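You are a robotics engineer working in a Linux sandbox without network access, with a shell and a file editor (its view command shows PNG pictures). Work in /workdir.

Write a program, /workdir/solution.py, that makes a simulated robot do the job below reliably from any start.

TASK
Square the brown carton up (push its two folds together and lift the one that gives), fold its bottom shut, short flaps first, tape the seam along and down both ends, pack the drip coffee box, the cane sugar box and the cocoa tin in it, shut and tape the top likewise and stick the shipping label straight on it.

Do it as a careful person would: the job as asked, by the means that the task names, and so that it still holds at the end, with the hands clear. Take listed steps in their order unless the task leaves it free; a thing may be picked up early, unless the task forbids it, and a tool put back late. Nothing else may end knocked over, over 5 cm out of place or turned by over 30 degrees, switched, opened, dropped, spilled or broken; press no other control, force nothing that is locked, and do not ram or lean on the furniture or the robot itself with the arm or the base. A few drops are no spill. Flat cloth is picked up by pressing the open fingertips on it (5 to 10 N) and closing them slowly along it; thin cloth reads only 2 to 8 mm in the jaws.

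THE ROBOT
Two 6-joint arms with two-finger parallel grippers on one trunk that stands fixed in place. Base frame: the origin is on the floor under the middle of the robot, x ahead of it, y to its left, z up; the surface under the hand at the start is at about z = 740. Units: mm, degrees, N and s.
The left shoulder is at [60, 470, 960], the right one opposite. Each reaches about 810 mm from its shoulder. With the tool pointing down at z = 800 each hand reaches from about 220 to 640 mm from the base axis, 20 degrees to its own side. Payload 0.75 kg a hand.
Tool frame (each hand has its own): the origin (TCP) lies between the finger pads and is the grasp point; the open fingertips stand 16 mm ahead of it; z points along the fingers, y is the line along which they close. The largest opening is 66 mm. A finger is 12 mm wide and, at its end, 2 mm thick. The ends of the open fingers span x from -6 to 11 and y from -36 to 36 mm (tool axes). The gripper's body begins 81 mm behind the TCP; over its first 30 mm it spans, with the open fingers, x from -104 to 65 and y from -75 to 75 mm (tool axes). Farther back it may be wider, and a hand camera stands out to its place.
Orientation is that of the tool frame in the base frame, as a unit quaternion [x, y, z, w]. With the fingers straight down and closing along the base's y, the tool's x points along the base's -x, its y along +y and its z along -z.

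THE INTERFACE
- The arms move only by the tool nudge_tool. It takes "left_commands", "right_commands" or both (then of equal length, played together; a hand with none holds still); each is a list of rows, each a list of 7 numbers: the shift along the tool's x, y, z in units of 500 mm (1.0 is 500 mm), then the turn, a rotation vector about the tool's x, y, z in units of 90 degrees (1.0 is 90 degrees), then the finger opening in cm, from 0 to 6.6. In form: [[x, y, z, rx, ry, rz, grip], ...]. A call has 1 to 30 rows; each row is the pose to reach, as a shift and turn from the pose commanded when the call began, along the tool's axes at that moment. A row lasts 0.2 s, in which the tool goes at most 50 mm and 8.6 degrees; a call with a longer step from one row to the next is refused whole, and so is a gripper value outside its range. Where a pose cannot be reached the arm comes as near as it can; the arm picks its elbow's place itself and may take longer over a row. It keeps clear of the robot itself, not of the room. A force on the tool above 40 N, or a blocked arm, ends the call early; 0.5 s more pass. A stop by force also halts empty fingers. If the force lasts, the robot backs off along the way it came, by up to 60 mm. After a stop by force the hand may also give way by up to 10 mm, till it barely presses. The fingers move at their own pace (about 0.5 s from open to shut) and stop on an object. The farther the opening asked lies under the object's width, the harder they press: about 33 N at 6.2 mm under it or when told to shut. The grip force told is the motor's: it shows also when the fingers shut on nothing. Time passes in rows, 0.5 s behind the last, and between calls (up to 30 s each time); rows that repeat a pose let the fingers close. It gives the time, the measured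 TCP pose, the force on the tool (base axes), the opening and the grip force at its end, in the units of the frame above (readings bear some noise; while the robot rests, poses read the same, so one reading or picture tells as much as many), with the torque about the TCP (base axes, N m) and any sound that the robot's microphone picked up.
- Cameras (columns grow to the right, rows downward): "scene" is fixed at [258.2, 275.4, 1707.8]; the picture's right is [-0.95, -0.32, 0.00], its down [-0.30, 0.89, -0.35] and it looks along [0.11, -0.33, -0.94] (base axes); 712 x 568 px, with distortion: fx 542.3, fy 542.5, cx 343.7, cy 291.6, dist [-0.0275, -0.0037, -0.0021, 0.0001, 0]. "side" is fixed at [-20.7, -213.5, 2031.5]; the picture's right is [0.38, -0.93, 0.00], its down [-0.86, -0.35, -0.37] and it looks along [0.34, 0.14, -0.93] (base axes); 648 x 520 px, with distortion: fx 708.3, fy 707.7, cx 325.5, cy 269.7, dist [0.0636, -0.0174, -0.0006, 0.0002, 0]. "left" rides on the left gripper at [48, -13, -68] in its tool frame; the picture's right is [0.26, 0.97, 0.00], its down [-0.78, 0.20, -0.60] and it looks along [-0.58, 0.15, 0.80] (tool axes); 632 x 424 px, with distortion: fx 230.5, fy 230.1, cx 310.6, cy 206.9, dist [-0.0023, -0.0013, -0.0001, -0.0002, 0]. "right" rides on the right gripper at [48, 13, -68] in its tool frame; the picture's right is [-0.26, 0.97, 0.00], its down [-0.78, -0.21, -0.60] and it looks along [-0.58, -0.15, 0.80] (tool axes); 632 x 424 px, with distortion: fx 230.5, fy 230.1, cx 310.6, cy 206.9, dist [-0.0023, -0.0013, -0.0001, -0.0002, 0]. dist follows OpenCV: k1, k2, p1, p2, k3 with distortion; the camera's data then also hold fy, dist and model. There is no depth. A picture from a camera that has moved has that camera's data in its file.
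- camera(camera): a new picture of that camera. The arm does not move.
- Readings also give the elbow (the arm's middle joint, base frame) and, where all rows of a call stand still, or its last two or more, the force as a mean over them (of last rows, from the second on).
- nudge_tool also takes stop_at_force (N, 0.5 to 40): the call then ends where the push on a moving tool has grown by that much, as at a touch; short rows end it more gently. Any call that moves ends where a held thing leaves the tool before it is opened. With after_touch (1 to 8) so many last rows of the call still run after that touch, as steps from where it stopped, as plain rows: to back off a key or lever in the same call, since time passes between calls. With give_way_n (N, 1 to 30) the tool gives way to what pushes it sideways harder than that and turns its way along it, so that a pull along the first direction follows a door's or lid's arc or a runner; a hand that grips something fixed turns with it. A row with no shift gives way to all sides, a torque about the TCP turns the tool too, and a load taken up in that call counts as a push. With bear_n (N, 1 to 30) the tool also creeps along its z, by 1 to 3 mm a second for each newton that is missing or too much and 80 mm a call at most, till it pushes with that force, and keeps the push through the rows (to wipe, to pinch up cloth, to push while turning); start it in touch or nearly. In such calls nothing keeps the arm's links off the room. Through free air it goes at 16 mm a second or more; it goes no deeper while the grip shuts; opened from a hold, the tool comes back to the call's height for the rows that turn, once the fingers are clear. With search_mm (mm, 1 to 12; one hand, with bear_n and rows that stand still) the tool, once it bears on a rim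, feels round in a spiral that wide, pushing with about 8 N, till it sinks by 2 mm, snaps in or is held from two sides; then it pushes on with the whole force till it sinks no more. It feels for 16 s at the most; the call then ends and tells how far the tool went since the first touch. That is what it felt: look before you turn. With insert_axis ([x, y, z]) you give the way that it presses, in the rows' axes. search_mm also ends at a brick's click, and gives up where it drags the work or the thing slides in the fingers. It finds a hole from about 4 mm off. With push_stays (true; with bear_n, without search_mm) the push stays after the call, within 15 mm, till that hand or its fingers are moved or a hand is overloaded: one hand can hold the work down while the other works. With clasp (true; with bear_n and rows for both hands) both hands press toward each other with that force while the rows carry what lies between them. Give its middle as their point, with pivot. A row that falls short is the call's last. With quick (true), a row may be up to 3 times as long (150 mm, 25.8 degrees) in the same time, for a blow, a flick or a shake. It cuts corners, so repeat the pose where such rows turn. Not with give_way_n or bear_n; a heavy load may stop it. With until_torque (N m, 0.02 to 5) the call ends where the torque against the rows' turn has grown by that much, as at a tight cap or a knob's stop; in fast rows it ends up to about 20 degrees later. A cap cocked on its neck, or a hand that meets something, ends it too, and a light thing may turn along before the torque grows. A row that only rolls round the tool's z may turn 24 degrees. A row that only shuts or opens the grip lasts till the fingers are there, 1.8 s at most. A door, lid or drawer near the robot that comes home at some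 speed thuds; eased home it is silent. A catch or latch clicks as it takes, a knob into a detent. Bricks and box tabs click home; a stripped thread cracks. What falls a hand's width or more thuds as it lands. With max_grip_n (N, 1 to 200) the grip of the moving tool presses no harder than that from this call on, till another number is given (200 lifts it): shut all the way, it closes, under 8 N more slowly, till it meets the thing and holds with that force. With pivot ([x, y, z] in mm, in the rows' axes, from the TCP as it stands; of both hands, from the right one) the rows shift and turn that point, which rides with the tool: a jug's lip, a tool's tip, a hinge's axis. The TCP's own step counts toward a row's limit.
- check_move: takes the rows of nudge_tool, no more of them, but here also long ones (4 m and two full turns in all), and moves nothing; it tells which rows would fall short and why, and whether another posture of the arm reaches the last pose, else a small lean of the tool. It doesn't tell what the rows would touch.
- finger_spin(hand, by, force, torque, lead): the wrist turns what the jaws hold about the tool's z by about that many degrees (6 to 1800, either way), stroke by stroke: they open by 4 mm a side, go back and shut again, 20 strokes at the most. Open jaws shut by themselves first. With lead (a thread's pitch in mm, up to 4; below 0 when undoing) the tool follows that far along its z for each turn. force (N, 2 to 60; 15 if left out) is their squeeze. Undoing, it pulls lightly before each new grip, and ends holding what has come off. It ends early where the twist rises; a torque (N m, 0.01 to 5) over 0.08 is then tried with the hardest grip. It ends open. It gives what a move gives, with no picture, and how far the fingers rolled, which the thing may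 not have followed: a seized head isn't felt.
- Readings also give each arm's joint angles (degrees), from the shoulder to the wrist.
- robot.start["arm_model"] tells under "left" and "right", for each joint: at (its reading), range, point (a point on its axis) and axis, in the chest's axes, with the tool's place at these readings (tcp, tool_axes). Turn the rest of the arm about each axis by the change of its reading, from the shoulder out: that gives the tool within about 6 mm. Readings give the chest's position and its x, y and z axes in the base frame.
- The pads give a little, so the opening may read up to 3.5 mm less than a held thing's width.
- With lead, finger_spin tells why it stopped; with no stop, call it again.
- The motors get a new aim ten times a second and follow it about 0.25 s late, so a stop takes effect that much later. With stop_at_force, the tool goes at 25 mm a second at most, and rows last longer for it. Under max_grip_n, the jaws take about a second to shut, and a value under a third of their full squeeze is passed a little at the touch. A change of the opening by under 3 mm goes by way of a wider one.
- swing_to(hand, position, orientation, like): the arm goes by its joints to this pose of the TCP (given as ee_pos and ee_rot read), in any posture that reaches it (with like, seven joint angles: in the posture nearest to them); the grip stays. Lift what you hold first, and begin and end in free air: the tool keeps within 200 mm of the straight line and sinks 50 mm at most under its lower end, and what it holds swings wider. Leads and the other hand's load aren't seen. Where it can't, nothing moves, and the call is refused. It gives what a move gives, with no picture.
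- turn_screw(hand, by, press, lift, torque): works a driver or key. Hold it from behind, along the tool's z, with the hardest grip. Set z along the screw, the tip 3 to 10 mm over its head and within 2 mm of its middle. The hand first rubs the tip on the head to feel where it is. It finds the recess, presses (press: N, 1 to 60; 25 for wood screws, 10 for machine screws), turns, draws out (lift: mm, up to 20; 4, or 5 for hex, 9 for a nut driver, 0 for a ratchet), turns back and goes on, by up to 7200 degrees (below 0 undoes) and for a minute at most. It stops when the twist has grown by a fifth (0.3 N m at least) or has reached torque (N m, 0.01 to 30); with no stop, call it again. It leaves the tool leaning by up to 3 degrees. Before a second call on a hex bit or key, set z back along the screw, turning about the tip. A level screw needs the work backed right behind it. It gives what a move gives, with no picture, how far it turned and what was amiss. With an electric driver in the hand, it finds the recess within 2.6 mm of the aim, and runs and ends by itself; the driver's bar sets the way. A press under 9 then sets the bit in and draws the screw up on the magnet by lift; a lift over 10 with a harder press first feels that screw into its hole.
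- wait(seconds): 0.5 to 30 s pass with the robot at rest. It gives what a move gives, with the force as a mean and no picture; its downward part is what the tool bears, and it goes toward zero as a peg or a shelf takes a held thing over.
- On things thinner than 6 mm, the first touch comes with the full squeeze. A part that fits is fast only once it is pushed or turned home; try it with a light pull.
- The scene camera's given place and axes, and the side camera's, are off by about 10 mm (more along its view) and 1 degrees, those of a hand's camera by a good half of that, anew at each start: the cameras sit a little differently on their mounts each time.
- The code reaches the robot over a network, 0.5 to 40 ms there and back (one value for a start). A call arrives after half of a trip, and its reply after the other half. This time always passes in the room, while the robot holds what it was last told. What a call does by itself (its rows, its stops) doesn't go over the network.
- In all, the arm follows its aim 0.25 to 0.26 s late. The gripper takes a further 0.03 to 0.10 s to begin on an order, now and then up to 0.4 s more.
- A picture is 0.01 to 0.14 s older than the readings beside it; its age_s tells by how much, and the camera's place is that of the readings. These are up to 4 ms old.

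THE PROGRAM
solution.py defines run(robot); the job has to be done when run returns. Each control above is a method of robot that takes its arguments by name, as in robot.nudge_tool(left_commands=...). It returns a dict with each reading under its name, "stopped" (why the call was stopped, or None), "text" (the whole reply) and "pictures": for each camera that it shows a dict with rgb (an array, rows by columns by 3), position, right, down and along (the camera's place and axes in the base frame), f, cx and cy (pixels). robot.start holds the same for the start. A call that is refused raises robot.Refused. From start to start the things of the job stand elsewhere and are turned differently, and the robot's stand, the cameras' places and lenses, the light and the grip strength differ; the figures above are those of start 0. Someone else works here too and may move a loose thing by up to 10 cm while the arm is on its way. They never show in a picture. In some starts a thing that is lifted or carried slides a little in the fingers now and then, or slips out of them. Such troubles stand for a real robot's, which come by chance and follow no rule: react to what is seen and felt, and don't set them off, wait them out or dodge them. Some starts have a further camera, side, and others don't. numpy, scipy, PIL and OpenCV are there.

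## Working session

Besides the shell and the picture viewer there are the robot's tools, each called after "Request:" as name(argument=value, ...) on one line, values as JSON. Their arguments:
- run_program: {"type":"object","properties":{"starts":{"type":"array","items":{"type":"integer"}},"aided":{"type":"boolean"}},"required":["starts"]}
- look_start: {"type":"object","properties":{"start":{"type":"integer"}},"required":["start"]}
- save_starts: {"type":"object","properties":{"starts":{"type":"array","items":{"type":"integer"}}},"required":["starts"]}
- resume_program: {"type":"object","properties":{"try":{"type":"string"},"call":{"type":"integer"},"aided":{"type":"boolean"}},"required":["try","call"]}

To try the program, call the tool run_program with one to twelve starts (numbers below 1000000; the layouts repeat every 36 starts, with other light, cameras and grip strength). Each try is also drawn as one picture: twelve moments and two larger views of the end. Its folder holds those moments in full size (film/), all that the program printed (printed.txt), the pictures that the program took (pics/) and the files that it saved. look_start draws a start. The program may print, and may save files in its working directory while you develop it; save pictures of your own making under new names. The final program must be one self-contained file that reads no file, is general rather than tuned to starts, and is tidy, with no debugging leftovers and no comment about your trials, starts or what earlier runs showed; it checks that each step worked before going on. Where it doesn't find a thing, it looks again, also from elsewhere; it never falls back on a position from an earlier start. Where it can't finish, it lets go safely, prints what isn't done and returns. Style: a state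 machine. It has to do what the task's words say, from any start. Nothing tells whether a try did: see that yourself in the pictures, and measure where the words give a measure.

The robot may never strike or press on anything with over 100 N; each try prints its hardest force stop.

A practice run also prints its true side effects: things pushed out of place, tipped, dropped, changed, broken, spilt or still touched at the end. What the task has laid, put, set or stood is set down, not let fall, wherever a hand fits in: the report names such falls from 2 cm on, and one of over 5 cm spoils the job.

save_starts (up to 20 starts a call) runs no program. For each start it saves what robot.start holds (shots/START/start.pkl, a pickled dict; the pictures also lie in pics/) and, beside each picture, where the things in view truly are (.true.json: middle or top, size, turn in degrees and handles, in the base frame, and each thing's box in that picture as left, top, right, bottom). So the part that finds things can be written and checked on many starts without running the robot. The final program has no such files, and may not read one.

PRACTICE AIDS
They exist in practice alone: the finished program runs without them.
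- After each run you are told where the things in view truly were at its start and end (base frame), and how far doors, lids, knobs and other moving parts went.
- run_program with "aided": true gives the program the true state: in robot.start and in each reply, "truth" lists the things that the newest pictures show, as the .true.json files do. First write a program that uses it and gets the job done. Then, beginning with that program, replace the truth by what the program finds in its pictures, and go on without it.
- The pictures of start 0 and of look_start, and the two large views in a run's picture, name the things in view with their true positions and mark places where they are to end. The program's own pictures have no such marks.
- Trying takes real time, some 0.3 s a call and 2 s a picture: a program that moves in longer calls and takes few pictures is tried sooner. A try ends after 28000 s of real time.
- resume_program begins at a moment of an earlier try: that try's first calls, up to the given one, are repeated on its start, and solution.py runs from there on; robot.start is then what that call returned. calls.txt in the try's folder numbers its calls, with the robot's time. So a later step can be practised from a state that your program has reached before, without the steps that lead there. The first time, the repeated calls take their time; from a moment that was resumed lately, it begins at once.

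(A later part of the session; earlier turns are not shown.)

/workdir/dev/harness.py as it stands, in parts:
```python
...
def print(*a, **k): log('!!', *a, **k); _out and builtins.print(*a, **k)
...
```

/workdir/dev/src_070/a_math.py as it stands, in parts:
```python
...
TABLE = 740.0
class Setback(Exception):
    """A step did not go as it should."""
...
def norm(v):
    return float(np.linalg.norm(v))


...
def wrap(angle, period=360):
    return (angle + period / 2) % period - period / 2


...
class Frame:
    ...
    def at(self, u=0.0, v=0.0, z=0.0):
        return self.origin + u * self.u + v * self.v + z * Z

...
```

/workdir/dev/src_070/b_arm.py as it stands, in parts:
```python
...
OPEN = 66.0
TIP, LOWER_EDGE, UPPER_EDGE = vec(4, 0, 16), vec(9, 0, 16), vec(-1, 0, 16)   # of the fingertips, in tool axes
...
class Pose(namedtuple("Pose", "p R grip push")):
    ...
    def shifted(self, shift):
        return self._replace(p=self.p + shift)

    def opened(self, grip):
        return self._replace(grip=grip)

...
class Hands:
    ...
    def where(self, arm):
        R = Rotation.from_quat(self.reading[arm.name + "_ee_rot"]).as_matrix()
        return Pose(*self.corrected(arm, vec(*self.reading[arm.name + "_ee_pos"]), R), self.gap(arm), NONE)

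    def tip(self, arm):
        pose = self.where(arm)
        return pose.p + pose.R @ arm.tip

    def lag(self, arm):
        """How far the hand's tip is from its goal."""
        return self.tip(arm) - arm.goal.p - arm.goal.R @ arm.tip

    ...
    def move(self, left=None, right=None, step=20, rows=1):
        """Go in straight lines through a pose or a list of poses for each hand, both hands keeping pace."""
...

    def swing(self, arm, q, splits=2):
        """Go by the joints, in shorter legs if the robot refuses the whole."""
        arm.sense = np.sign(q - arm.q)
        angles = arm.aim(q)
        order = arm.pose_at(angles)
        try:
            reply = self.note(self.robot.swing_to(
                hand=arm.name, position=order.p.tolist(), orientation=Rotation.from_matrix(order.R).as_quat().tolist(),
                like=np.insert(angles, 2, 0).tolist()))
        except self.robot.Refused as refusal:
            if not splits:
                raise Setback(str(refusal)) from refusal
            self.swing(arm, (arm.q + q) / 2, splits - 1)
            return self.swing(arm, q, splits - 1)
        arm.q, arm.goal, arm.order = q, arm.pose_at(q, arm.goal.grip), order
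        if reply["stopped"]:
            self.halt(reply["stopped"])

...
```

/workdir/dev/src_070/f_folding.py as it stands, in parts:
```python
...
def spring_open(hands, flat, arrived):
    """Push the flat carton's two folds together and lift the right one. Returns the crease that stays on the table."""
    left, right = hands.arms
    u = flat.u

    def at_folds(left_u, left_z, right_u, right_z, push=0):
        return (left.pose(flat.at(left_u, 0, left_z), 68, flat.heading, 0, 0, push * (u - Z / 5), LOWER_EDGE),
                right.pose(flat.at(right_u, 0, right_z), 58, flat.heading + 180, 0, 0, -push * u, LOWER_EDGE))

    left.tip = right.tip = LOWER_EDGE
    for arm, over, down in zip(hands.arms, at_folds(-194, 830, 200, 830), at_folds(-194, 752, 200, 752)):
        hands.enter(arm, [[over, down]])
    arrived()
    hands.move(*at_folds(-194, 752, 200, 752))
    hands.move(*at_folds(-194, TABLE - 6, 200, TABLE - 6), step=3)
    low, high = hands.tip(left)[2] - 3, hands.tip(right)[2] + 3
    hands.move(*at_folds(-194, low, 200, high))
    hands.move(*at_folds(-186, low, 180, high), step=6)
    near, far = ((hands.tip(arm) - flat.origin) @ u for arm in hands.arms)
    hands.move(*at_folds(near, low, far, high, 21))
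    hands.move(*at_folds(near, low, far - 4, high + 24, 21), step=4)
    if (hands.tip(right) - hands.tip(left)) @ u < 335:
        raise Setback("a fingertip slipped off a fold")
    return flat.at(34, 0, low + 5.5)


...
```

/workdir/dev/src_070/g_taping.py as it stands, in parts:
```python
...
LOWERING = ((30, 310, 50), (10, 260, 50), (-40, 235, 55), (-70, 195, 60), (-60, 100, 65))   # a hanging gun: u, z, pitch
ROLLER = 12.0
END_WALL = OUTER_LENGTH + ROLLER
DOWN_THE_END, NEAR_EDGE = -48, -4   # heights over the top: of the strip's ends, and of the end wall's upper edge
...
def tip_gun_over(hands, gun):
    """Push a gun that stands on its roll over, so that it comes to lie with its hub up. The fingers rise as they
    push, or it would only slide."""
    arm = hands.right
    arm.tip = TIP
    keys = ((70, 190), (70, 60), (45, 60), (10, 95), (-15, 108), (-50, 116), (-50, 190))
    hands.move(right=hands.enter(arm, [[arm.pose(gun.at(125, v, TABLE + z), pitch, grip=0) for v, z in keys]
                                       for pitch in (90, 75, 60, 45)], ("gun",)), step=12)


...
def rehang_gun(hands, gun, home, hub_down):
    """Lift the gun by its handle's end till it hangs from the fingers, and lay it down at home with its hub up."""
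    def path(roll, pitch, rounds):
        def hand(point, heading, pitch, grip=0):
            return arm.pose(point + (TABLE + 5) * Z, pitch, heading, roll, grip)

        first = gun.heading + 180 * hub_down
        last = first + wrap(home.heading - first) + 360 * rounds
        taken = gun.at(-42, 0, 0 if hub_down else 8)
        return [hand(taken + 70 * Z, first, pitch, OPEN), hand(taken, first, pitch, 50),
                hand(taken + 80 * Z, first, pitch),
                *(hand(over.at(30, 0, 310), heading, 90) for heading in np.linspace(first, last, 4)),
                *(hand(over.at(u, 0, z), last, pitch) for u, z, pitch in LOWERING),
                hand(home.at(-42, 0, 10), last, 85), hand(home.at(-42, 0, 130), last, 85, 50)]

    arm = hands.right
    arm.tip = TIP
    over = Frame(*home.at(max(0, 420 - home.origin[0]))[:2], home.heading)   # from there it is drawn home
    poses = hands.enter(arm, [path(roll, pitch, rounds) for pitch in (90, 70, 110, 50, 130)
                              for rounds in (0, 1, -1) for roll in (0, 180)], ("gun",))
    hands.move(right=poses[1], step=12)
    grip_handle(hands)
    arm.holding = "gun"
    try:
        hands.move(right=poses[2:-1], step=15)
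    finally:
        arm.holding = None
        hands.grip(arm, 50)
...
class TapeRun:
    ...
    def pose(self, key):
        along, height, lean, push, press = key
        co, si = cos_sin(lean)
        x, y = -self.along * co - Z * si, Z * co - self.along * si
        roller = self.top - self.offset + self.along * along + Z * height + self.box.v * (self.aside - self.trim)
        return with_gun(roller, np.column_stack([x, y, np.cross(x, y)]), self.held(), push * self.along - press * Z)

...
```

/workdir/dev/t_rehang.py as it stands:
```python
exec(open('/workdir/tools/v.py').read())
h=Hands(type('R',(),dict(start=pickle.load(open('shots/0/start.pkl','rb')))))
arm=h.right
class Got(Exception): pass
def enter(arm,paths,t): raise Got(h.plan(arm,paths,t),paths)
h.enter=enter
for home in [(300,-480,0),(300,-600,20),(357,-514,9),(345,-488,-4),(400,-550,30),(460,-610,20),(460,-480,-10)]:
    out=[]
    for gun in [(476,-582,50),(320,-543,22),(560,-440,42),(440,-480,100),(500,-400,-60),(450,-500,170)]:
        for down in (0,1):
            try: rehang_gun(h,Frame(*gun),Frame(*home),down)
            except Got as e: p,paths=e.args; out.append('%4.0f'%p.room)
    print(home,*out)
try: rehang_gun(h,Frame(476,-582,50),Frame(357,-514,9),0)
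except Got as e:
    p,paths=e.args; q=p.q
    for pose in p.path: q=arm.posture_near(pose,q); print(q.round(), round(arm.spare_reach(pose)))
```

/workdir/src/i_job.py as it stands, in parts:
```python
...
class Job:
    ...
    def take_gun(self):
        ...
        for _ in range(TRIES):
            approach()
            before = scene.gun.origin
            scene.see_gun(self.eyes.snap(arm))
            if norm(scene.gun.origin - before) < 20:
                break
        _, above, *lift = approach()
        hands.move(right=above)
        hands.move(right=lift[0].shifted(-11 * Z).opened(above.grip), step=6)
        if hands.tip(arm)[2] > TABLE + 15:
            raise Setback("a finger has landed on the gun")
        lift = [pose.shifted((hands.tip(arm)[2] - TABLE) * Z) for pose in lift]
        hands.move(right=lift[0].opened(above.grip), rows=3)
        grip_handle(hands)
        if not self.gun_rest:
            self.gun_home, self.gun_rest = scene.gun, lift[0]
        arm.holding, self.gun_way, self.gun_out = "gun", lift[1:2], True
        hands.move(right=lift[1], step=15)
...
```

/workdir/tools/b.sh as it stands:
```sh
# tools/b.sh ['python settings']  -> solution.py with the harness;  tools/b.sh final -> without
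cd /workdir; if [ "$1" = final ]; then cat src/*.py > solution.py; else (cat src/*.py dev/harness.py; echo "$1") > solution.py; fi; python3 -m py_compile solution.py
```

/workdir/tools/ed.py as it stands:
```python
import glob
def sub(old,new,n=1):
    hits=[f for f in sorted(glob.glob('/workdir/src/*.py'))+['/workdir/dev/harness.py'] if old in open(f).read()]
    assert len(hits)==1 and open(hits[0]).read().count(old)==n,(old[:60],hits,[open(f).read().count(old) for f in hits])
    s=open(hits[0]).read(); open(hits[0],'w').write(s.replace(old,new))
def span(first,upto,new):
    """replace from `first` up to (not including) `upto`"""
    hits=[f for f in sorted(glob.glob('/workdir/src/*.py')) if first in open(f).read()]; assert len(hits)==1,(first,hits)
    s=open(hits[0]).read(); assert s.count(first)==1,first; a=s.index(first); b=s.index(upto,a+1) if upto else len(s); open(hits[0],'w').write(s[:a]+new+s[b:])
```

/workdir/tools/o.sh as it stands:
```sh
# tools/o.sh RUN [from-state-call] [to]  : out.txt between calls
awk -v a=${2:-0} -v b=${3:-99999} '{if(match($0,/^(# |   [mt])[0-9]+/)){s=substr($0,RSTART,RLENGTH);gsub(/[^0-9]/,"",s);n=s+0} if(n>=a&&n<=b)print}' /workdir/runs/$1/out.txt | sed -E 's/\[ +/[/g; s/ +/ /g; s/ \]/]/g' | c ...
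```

```bash
cd /workdir && cat > tools/maxf.py <<'E'
import glob,re,sys
import numpy as np
from collections import defaultdict
mx=defaultdict(list)
for d in sorted(sum((glob.glob(f'/workdir/runs/{r}_*') for r in sys.argv[1:]),[])):
    st=None; cur=defaultdict(float); where={}
    for l in open(d+'/out.txt'):
        m=re.match(r'# (\d+) (\w+)',l)
        if m: st=m[2]; n0=int(m[1]); continue
        m=re.match(r' +m(\d+)',l)
        if m:
            for a,f in re.findall(r'([lr]) \[[^\]]*\] e\[[^\]]*\] F\[([^\]]*)\]',l):
                F=np.linalg.norm([float(x) for x in f.split()])
                if F>=cur[st,a]: cur[st,a]=F; where[st,a]=int(m[1])-n0
    for k,v in cur.items(): mx[k].append((round(v),where[k],d.split('/')[-1].replace('start','')))
for k,v in mx.items(): print(k, sorted(v)[::-1][:3], np.median([x[0] for x in v]))
E
python3 tools/maxf.py 060 070; W=150 tools/o.sh 070_start32 610 636; grep -h 'gun \[' runs/070_start32/out.txt | head -2
```

```text
('clear_table', 'l') [(23, 16, '060_25'), (21, 16, '060_9'), (13, 12, '070_26')] 8.0
('lay_out', 'r') [(5, 30, '070_26'), (5, 15, '070_30'), (5, 15, '060_9')] 4.0
('square', 'l') [(39, 6, '070_27'), (36, 6, '070_32'), (36, 6, '070_20')] 25.0
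('square', 'r') [(26, 6, '060_15'), (25, 6, '060_13'), (24, 6, '060_9')] 22.0
('stand_up', 'l') [(26, 21, '070_20'), (24, 21, '060_15'), (23, 21, '070_36')] 22.0
('stand_up', 'r') [(19, 18, '070_39'), (19, 18, '070_30'), (19, 18, '070_20')] 17.0
('shut', 'l') [(30, 29, '060_15'), (26, 29, '070_20'), (26, 28, '060_11')] 23.0
('shut', 'r') [(23, 23, '060_15'), (23, 16, '070_31'), (23, 16, '070_26')] 17.0
('check_flaps', 'l') [(8, 2, '070_20'), (7, 2, '060_17'), (5, 2, '060_35')] 3.0
('check_flaps', 'r') [(6, 7, '060_25'), (5, 7, '070_39'), (5, 7, '070_26')] 3.0
('hold', 'l') [(19, 4, '070_38'), (19, 4, '070_23'), (18, 4, '060_35')] 15.0
('tape', 'r') [(33, 7, '070_26'), (32, 7, '070_32'), (31, 7, '060_0')] 24.0
('tape', 'l') [(19, 44, '070_26'), (18, 52, '060_28'), (18, 51, '070_20')] 17.0
('check_tape', 'l') [(8, 3, '070_34'), (8, 2, '060_11'), (7, 3, '070_36')] 5.0
('check_tape', 'r') [(6, 8, '060_15'), (5, 8, '060_9'), (5, 8, '060_35')] 4.0
('turn_over', 'l') [(26, 8, '060_11'), (24, 8, '070_23'), (23, 12, '060_15')] 20.0
('turn_over', 'r') [(21, 8, '070_36'), (20, 8, '070_26'), (20, 8, '070_23')] 18.0
('splay', 'l') [(9, 14, '070_36'), (9, 14, '060_35'), (9, 14, '060_28')] 8.0
('splay', 'r') [(10, 14, '070_38'), (10, 14, '060_15'), (9, 14, '070_39')] 9.0
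('pack', 'l') [(14, 7, '070_31'), (14, 5, '060_0'), (12, 15, '060_16')] 10.0
('pack', 'r') [(6, 13, '070_30'), (5, 13, '070_26'), (5, 13, '060_13')] 3.0
('check_packing', 'l') [(7, 2, '060_0')] 7.0
('clear_table', 'r') [(7, 11, '060_11'), (6, 7, '060_28')] 6.5
('stick_label', 'l') [(30, 20, '060_16'), (20, 13, '070_36'), (19, 13, '070_34')] 15.0
('stick_label', 'r') [(21, 52, '070_32'), (21, 52, '070_23'), (21, 52, '060_16')] 19.0
('check_label', 'l') [(6, 3, '060_9'), (5, 3, '070_39'), (5, 3, '070_30')] 3.5
('check_label', 'r') [(4, 7, '070_38'), (3, 7, '070_36'), (3, 7, '070_34')] 2.0
('check_gun', 'r') [(5, 3, '070_34'), (4, 8, '070_31'), (4, 8, '070_21')] 4.0
('find_carton', 'l') [(7, 2, '070_32'), (7, 2, '070_27')] 7.0
('find_carton', 'r') [(2, 6, '070_27'), (1, 6, '070_32')] 1.5
 m610 r [305 74 792] e[1 -2 0] F[-3 10 -8] g22 
 t610 true 120 -58 v 3 psi 38 est 120 -55 want 120 -54 36 -4 0 gap 22.0 snap rip
 m611 r [305 74 793] e[0 -2 0] F[-1 10 -8] g22 
 t611 true 120 -56 v 2 psi 44 est 120 -55 want 120 -54 42 -4 0 gap 22.1
 m612 r [305 74 793] e[0 -2 1] F[-3 10 -8] g22 
 t612 true 123 -56 v 1 psi 50 est 119 -53 want 120 -54 48 -4 0 gap 22.1 snap
 m613 r [278 108 802] e[-2 1 3] F[0 -6 -2] g22 
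 t613 true 166 -48 v 3 psi 51 est 163 -45 want 160 -48 48 0 0 gap 22.1
 m615 r [486 -156 907] e[1 -3 0] F[-5 -1 -3] g22 
 t615 true -174 61 v -1 psi 121 est -176 58 want -170 60 120 0 0 gap 21.5
 m616 r [530 -443 867] e[1 -1 1] F[5 0 -5] g22 
 STOP 617 in row 15 (right hand): the held thing left the tool; the commanded pose is now the measured
 m617 r [481 -284 879] e[-1 0 0] F[-1 -1 -4] g0 
!! tape: stopped in row 15 (right hand): the held thing left the tool; the commanded pose is now the measured one
 m618 l [433 39 953] e[0 2 -1] F[0 0 -3] g0 
# 622 check_gun t=980 real=1747
 m624 r [159 -447 959] e[-2 0 -1] F[3 2 2] g66 
 find [626] red q 0.71 [538.3 -371.7 -75.7] 0.6s
 find [630] red q 0.00 [396.6 -581.4 25.] 0.4s
 find [630] red q 0.82 [609.4 -477.3 117.6] 0.4s
 = pose on edge [609.4 -477.3] 118 true [601.0, -488.0, 772.0] 120.0 90
 enter 630 right room 14 option [1] [9 8 103 0 54 0]
 m634 r [596 -343 931] e[0 0 1] F[1 0 -2] g0 
# 634 check_gun t=1001 real=1774
 m636 r [418 -415 1012] e[0 -1 0] F[4 1 1] g66 
 find [638] red q 0.83 [687.5 -446.4 96.2] 0.3s
 = pose hub up [687.5 -446.4] 96 true [682.0, -460.0, 769.0] 97.0 0
 enter 638 right room -inf option [] None
!! check_gun: the right arm has no room for this
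  = gun [ 389.1 -581.7] err [12.4  3.8] -0.1
  = gun [ 392.5 -581.9] err [15.8  3.4] -0.3
```

View /workdir/runs/070_start32/film.png

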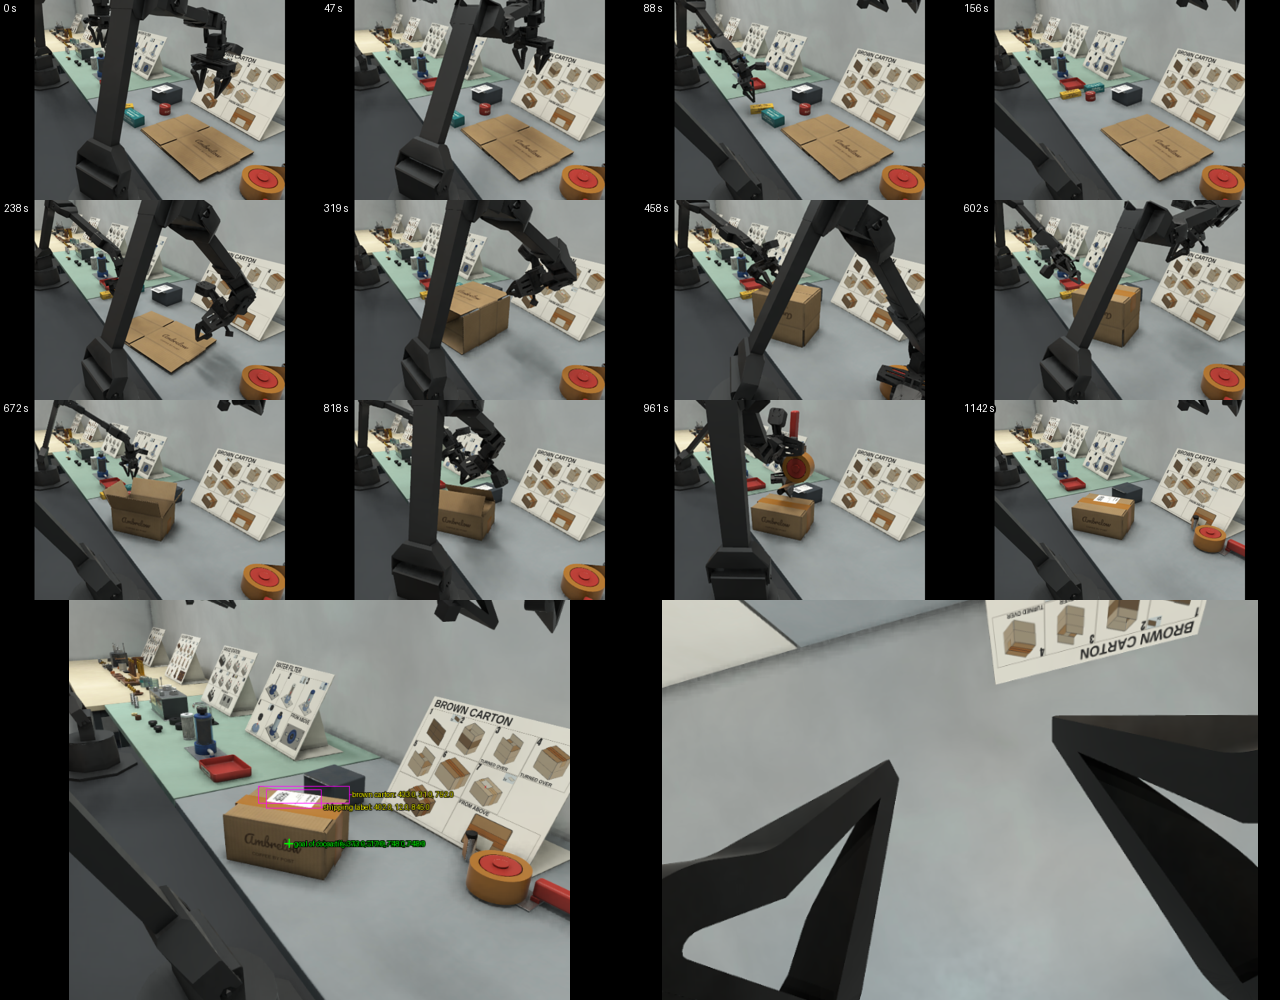

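```bash
cd /workdir && python3 - <<'E'
exec(open('/workdir/tools/ed.py').read())
sub('''    def swing(self, arm, q, splits=2):''','''    def feel_down(self, *arms):
        """Lower the hands till their fingertips bear on something."""
        for _ in range(6):
            self.move(**{arm.name: arm.goal.shifted((self.lag(arm)[2] - 7) * Z) for arm in arms}, step=3)
            if all(self.lag(arm)[2] > 5 for arm in arms):
                return
        raise Setback("the fingertips did not find the table")

    def swing(self, arm, q, splits=2):''')
sub('''    hands.move(*at_folds(-194, TABLE - 6, 200, TABLE - 6), step=3)
''','''    hands.feel_down(left, right)
''')
sub('''        hands.move(right=lift[0].shifted(-11 * Z).opened(above.grip), step=6)
''','''        hands.move(right=lift[0].shifted(3 * Z).opened(above.grip), step=6)
        hands.feel_down(arm)
''')
span('''    def path(roll, pitch, rounds):''','''    arm = hands.right
    arm.tip = TIP
    over =''','''    def path(swing, pitch, roll, rounds):
        def hand(point, heading, pitch, grip=0, swing=0):
            return arm.pose(point + (TABLE + 5) * Z, pitch, heading + swing, roll + swing, grip)

        first = gun.heading + 180 * hub_down
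        last = first + wrap(home.heading - first) + 360 * rounds
        taken = gun.at(-42, 0, 0 if hub_down else 8)
        return [*(hand(taken + z * Z, first, pitch, grip, swing) for z, grip in ((70, OPEN), (0, 50), (80, 0))),
                *(hand(over.at(30, 0, 310), heading, 90) for heading in np.linspace(first, last, 4)),
                *(hand(over.at(u, 0, z), last, pitch) for u, z, pitch in LOWERING),
                hand(home.at(-42, 0, 10), last, 85), hand(home.at(-42, 0, 130), last, 85, 50)]

''')
sub('''    poses = hands.enter(arm, [path(roll, pitch, rounds) for pitch in (90, 70, 110, 50, 130)
                              for rounds in (0, 1, -1) for roll in (0, 180)], ("gun",))''','''    poses = hands.enter(arm, [path(*lean, roll, rounds) for lean in HANDLE_LEANS
                              for rounds in (0, 1, -1) for roll in (0, 180)], ("gun",))''')
sub('''ROLLER = 12.0
''','''HANDLE_LEANS = ((0, 90), (0, 70), (0, 110), (90, 70), (90, 110), (0, 50), (0, 130), (90, 55), (90, 125))   # swing, pitch
ROLLER = 12.0
''')
E
sed -n '/^def rehang_gun/,/^def measure/p' src/g_taping.py; tools/b.sh; sed -i 's/(450,-500,170)\]/(450,-500,170),(688,-446,97),(720,-500,80),(650,-350,120),(600,-650,100)]/' dev/t_rehang.py; time python3 dev/t_rehang.py | head -8
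```

```text
def rehang_gun(hands, gun, home, hub_down):
    """Lift the gun by its handle's end till it hangs from the fingers, and lay it down at home with its hub up."""
    def path(swing, pitch, roll, rounds):
        def hand(point, heading, pitch, grip=0, swing=0):
            return arm.pose(point + (TABLE + 5) * Z, pitch, heading + swing, roll + swing, grip)

        first = gun.heading + 180 * hub_down
        last = first + wrap(home.heading - first) + 360 * rounds
        taken = gun.at(-42, 0, 0 if hub_down else 8)
        return [*(hand(taken + z * Z, first, pitch, grip, swing) for z, grip in ((70, OPEN), (0, 50), (80, 0))),
                *(hand(over.at(30, 0, 310), heading, 90) for heading in np.linspace(first, last, 4)),
                *(hand(over.at(u, 0, z), last, pitch) for u, z, pitch in LOWERING),
                hand(home.at(-42, 0, 10), last, 85), hand(home.at(-42, 0, 130), last, 85, 50)]

    arm = hands.right
    arm.tip = TIP
    over = Frame(*home.at(max(0, 420 - home.origin[0]))[:2], home.heading)   # from there it is drawn home
    poses = hands.enter(arm, [path(*lean, roll, rounds) for lean in HANDLE_LEANS
                              for rounds in (0, 1, -1) for roll in (0, 180)], ("gun",))
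    hands.move(right=poses[1], step=12)
    grip_handle(hands)
    arm.holding = "gun"
    try:
        hands.move(right=poses[2:-1], step=15)
    finally:
        arm.holding = None
        hands.grip(arm, 50)
    hands.move(right=poses[-1])


def measure_grip(eyes, grip, spread):
(300, -480, 0)    0    0    0    0    0    0    0    0    0    0    0    0    0    0    0    0    0   -1    0    0
(300, -600, 20)    5    5    5    5    5    5    5    5    5    5    5    0    5    5    4    3    5    5    5    5
(357, -514, 9)   14   14   14   13   14   14   14   14   14   14    5   14   10    9   13   12   13   11   12   14
(345, -488, -4)   14   14   14   13   14   14   14   14   14   14   -2   14   10    9   13   12   13   11   12   14
(400, -550, 30)   14   14   12   14   14   14   14   14   14   14   14   14   10    9   13   12   13   11   12   14
(460, -610, 20)   14   14   12   14   14   14   14   14   14   14   14   14   10    9   13   12   13   11   12   14
(460, -480, -10)   14   14   14   13   14   14   14   14   14   14    0   14   10    9   13   12   13   11   12   14
[-20.  23. 103.   0.  54. -70.] 182
real	1m21.085s
user	1m20.507s
sys	0m0.111s
```

```bash
cd /workdir && W=150 tools/o.sh 070_start32 120 185 | head -70; for s in 20 26; do grep -B8 -A8 'has been moved' runs/070_start$s/out.txt | sed -E 's/\[ +/[/g; s/ +/ /g' | cut -c1-140; done
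```

```text
# 121 square t=184 real=325
 enter 121 left room 14 option [0] [51 24 102 16 35 -35]
 enter 122 right room 14 option [0] [8 24 105 37 60 -118]
 find [125] card q 0.92 [391. -98.1 -75.9] 0.1s
 m126 l [338 71 751] e[-2 0 -1] F[0 0 2] g0 r [440 -310 754] e[1 -1 2] F[-3 0 1] g0 
 m127 l [338 72 743] e[-2 0 9] F[-9 16 23] g0 r [442 -310 741] e[3 -1 7] F[-9 -4 14] g0 
 m128 l [338 72 743] e[-2 0 3] F[0 -1 -2] g0 r [440 -312 746] e[1 -2 2] F[4 1 -4] g0 
 m129 l [341 67 743] e[-1 3 3] F[-6 11 10] g0 r [440 -300 748] e[6 -10 3] F[4 -5 -1] g0 
 m130 l [342 65 743] e[1 -2 4] F[-3 14 2] g0 r [439 -296 751] e[3 5 7] F[-1 -19 7] g0 D46 
 m131 l [335 43 754] e[-6 -24 15] F[1 0 -2] g0 r [409 -248 773] e[-27 49 5] F[4 1 -3] g0 
!! square: a fingertip slipped off a fold
 m132 l [338 77 852] e[-1 1 -1] F[-1 -1 -3] g0 r [440 -310 882] e[1 0 3] F[-1 0 -3] g0 
# 135 find_carton t=207 real=353
 m137 l [298 17 1095] e[-2 -1 0] F[-1 2 -2] g66 
 m141 r [269 -228 1090] e[-2 -2 -4] F[-1 0 0] g66 
 find [139, 143] card q 0.98 [393.7 -133.7 -75.] 0.2s
 find [139, 143] card q 0.97 [371.7 -60. -75.1 3.7] 0.1s
 find [139, 143] card q 0.93 [371.7 -60.9 -75.2 3.6] 0.1s
 find [139, 143] card q 0.20 [339.7 -64.5 -74.3 -1.4 -7.5 -31.9 -30.3 -49.3 -0. 0. -6.5 0.] 2.3s
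# 143 lay_out t=216 real=370
 find [147] card q 0.98 [395.5 -133.4 -74.6] 0.1s
 = flat [395.5 -133.4 -74.6] err [7.8 4.7 0.5]
 enter 147 right room 14 option [0] [45 26 94 0 50 -2]
 m149 r [395 -134 762] e[0 0 0] F[1 1 1] g66 
 m150 r [384 -114 762] e[-1 1 0] F[0 1 -2] g66 
 m151 r [384 -115 840] e[-1 0 0] F[0 0 -3] g66 
 find [154] card q 0.99 [391.3 -118.5 -75.6] 0.1s
 = flat [391.3 -118.5 -75.6] err [6.9 4.9 0.4]
# 154 square t=233 real=391
 enter 154 left room 14 option [0] [51 25 101 15 35 -35]
 enter 155 right room 14 option [0] [8 25 105 37 61 -118]
 find [158] card q 0.94 [392.8 -101.3 -75.9] 0.1s
 m159 l [339 69 751] e[-4 0 -1] F[0 -2 2] g0 r [440 -312 754] e[-1 0 2] F[-3 0 2] g0 
 m160 l [339 70 742] e[-4 1 8] F[-14 21 26] g0 r [443 -312 741] e[2 0 7] F[-8 -3 13] g0 
 m161 l [341 68 744] e[-2 -1 4] F[1 0 -1] g0 r [441 -314 747] e[0 -2 3] F[3 1 -3] g0 
 m162 l [345 65 743] e[0 3 3] F[-6 12 12] g0 r [443 -303 748] e[6 -10 4] F[4 -6 -1] g0 
 m163 l [346 63 743] e[2 -1 4] F[-4 18 0] g0 D46 r [442 -300 751] e[3 4 7] F[0 -18 6] g0 D47 
 m164 l [337 39 754] e[-7 -26 15] F[0 1 -2] g0 r [411 -251 773] e[-27 49 5] F[4 1 -3] g0 
!! square: a fingertip slipped off a fold
 m165 l [343 74 854] e[1 1 1] F[0 -1 -1] g0 r [442 -313 882] e[0 0 3] F[0 1 -3] g0 
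# 168 find_carton t=256 real=420
 m170 l [301 16 1096] e[-1 0 1] F[-3 6 -3] g66 
 m174 r [271 -229 1091] e[-1 -1 -4] F[-1 -1 0] g66 
 find [172, 176] card q 0.99 [395.1 -137.6 -73.8] 0.1s
 find [172, 176] card q 0.91 [371.5 -62.9 -74. 4.] 0.1s
 find [172, 176] card q 0.94 [371.6 -64.4 -74. 3.7] 0.1s
 find [172, 176] card q 0.16 [375.1 -78.4 -157.8 -5.9 -6.9 -4.5 -6.5 -15.4 -8.2 -0. -2.3 -2.] 2.0s
# 176 lay_out t=266 real=435
 find [180] card q 0.99 [396.7 -137.2 -73.4] 0.1s
 = flat [396.7 -137.2 -73.4] err [7.4 4.8 0.6]
 enter 180 right room 14 option [0] [45 26 94 1 50 -3]
 m182 r [397 -138 763] e[0 0 1] F[0 1 2] g66 
 m183 r [386 -113 764] e[1 2 2] F[2 3 -3] g66 
 m184 r [385 -114 841] e[0 1 1] F[0 0 -2] g66 
 find [187] card q 0.99 [392. -117.7 -74.4] 0.1s
 = flat [392. -117.7 -74.4] err [7.8 4.8 0.2]
 m100 r [386 -112 767] e[1 3 5] F[2 3 -3] g66 
 m101 r [383 -113 841] e[-2 2 1] F[0 1 -3] g66 
 find [104] card q 0.99 [398.6 -115.2 -83.8] 0.2s
 = flat [398.6 -115.2 -83.8] err [6.3 5.8 -0.1]
# 104 square t=166 real=306
 enter 104 left room 14 option [0] [46 28 95 20 41 -51]
 enter 105 right room 14 option [0] [8 19 114 41 54 -115]
 find [108] card q 0.99 [389.7 -109. -83. ] 0.1s
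!! square: the carton has been moved
# 111 find_carton t=176 real=323
 find [114, 117] card q 0.98 [395.9 -118.6 -83.7] 0.2s
 find [114, 117] card q 0.35 [394. -96.6 -83.5 66.9] 0.5s
 find [114, 117] card q 0.96 [384.9 -45.6 -83.7 3. ] 0.1s
 find [114, 117] card q 0.25 [359.7 -144.9 -77. 14.6 -19.4 4.2 2.6 -41.1 -0.5 0. -3.9 0. ] 2.2s
# 117 lay_out t=182 real=340
 find [121] card q 0.98 [397.6 -117.4 -83.4] 0.1s
 = flat [397.6 -117.4 -83.4] err [5.3 3.7 0.3]
 m171 l [344 132 898] e[-2 0 0] F[0 0 -3] g0 r [404 -228 961] e[2 0 2] F[0 1 -3] g0 
# 171 stand_up t=272 real=459
 m174 l [287 71 1098] e[0 0 0] F[-1 2 -2] g66 
 m179 r [274 -167 1095] e[0 -1 -3] F[1 0 1] g66 
 find [176, 181] card q 0.89 [370.7 -46.3 -81. 88.6] 0.1s
 enter 181 left room 5 option [0] [48 14 137 -15 -41 -41]
 enter 183 right room 13 option [0] [14 36 94 64 89 -84]
 find [186] card q 0.95 [343.3 3.6 -83.1 69.8] 0.1s
!! stand_up: the carton has been moved
# 190 find_carton t=298 real=496
 find [193, 196] card q 0.27 [420.2 -38.4 -170.9] 0.4s
 find [193, 196] card q 0.84 [370.7 -46.9 -81. 88.8] 0.3s
 find [193, 196] card q 0.84 [370.7 -46.8 -81. 88.8] 0.4s
 find [193, 196] card q 0.44 [328.7 -56.6 -81. 1.1 -20.9 -0.7 2.2 -5.1 0.7 0.2 -0.9 0. ] 1.3s
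# 196 stand_up t=304 real=509
 find [198, 200] card q 0.88 [370.7 -46.3 -81. 88.6] 0.3s
 enter 200 left room 5 option [0] [48 13 137 -15 -41 -41]
```

```bash
cd /workdir && python3 - <<'E'
exec(open('/workdir/tools/ed.py').read())
sub('hands.tip(right)[2] + 3\n','hands.tip(right)[2] + 1.5\n')
E
tools/b.sh && rm -rf dev/src_072 && cp -r src dev/src_072
```

```text
(no output)
```

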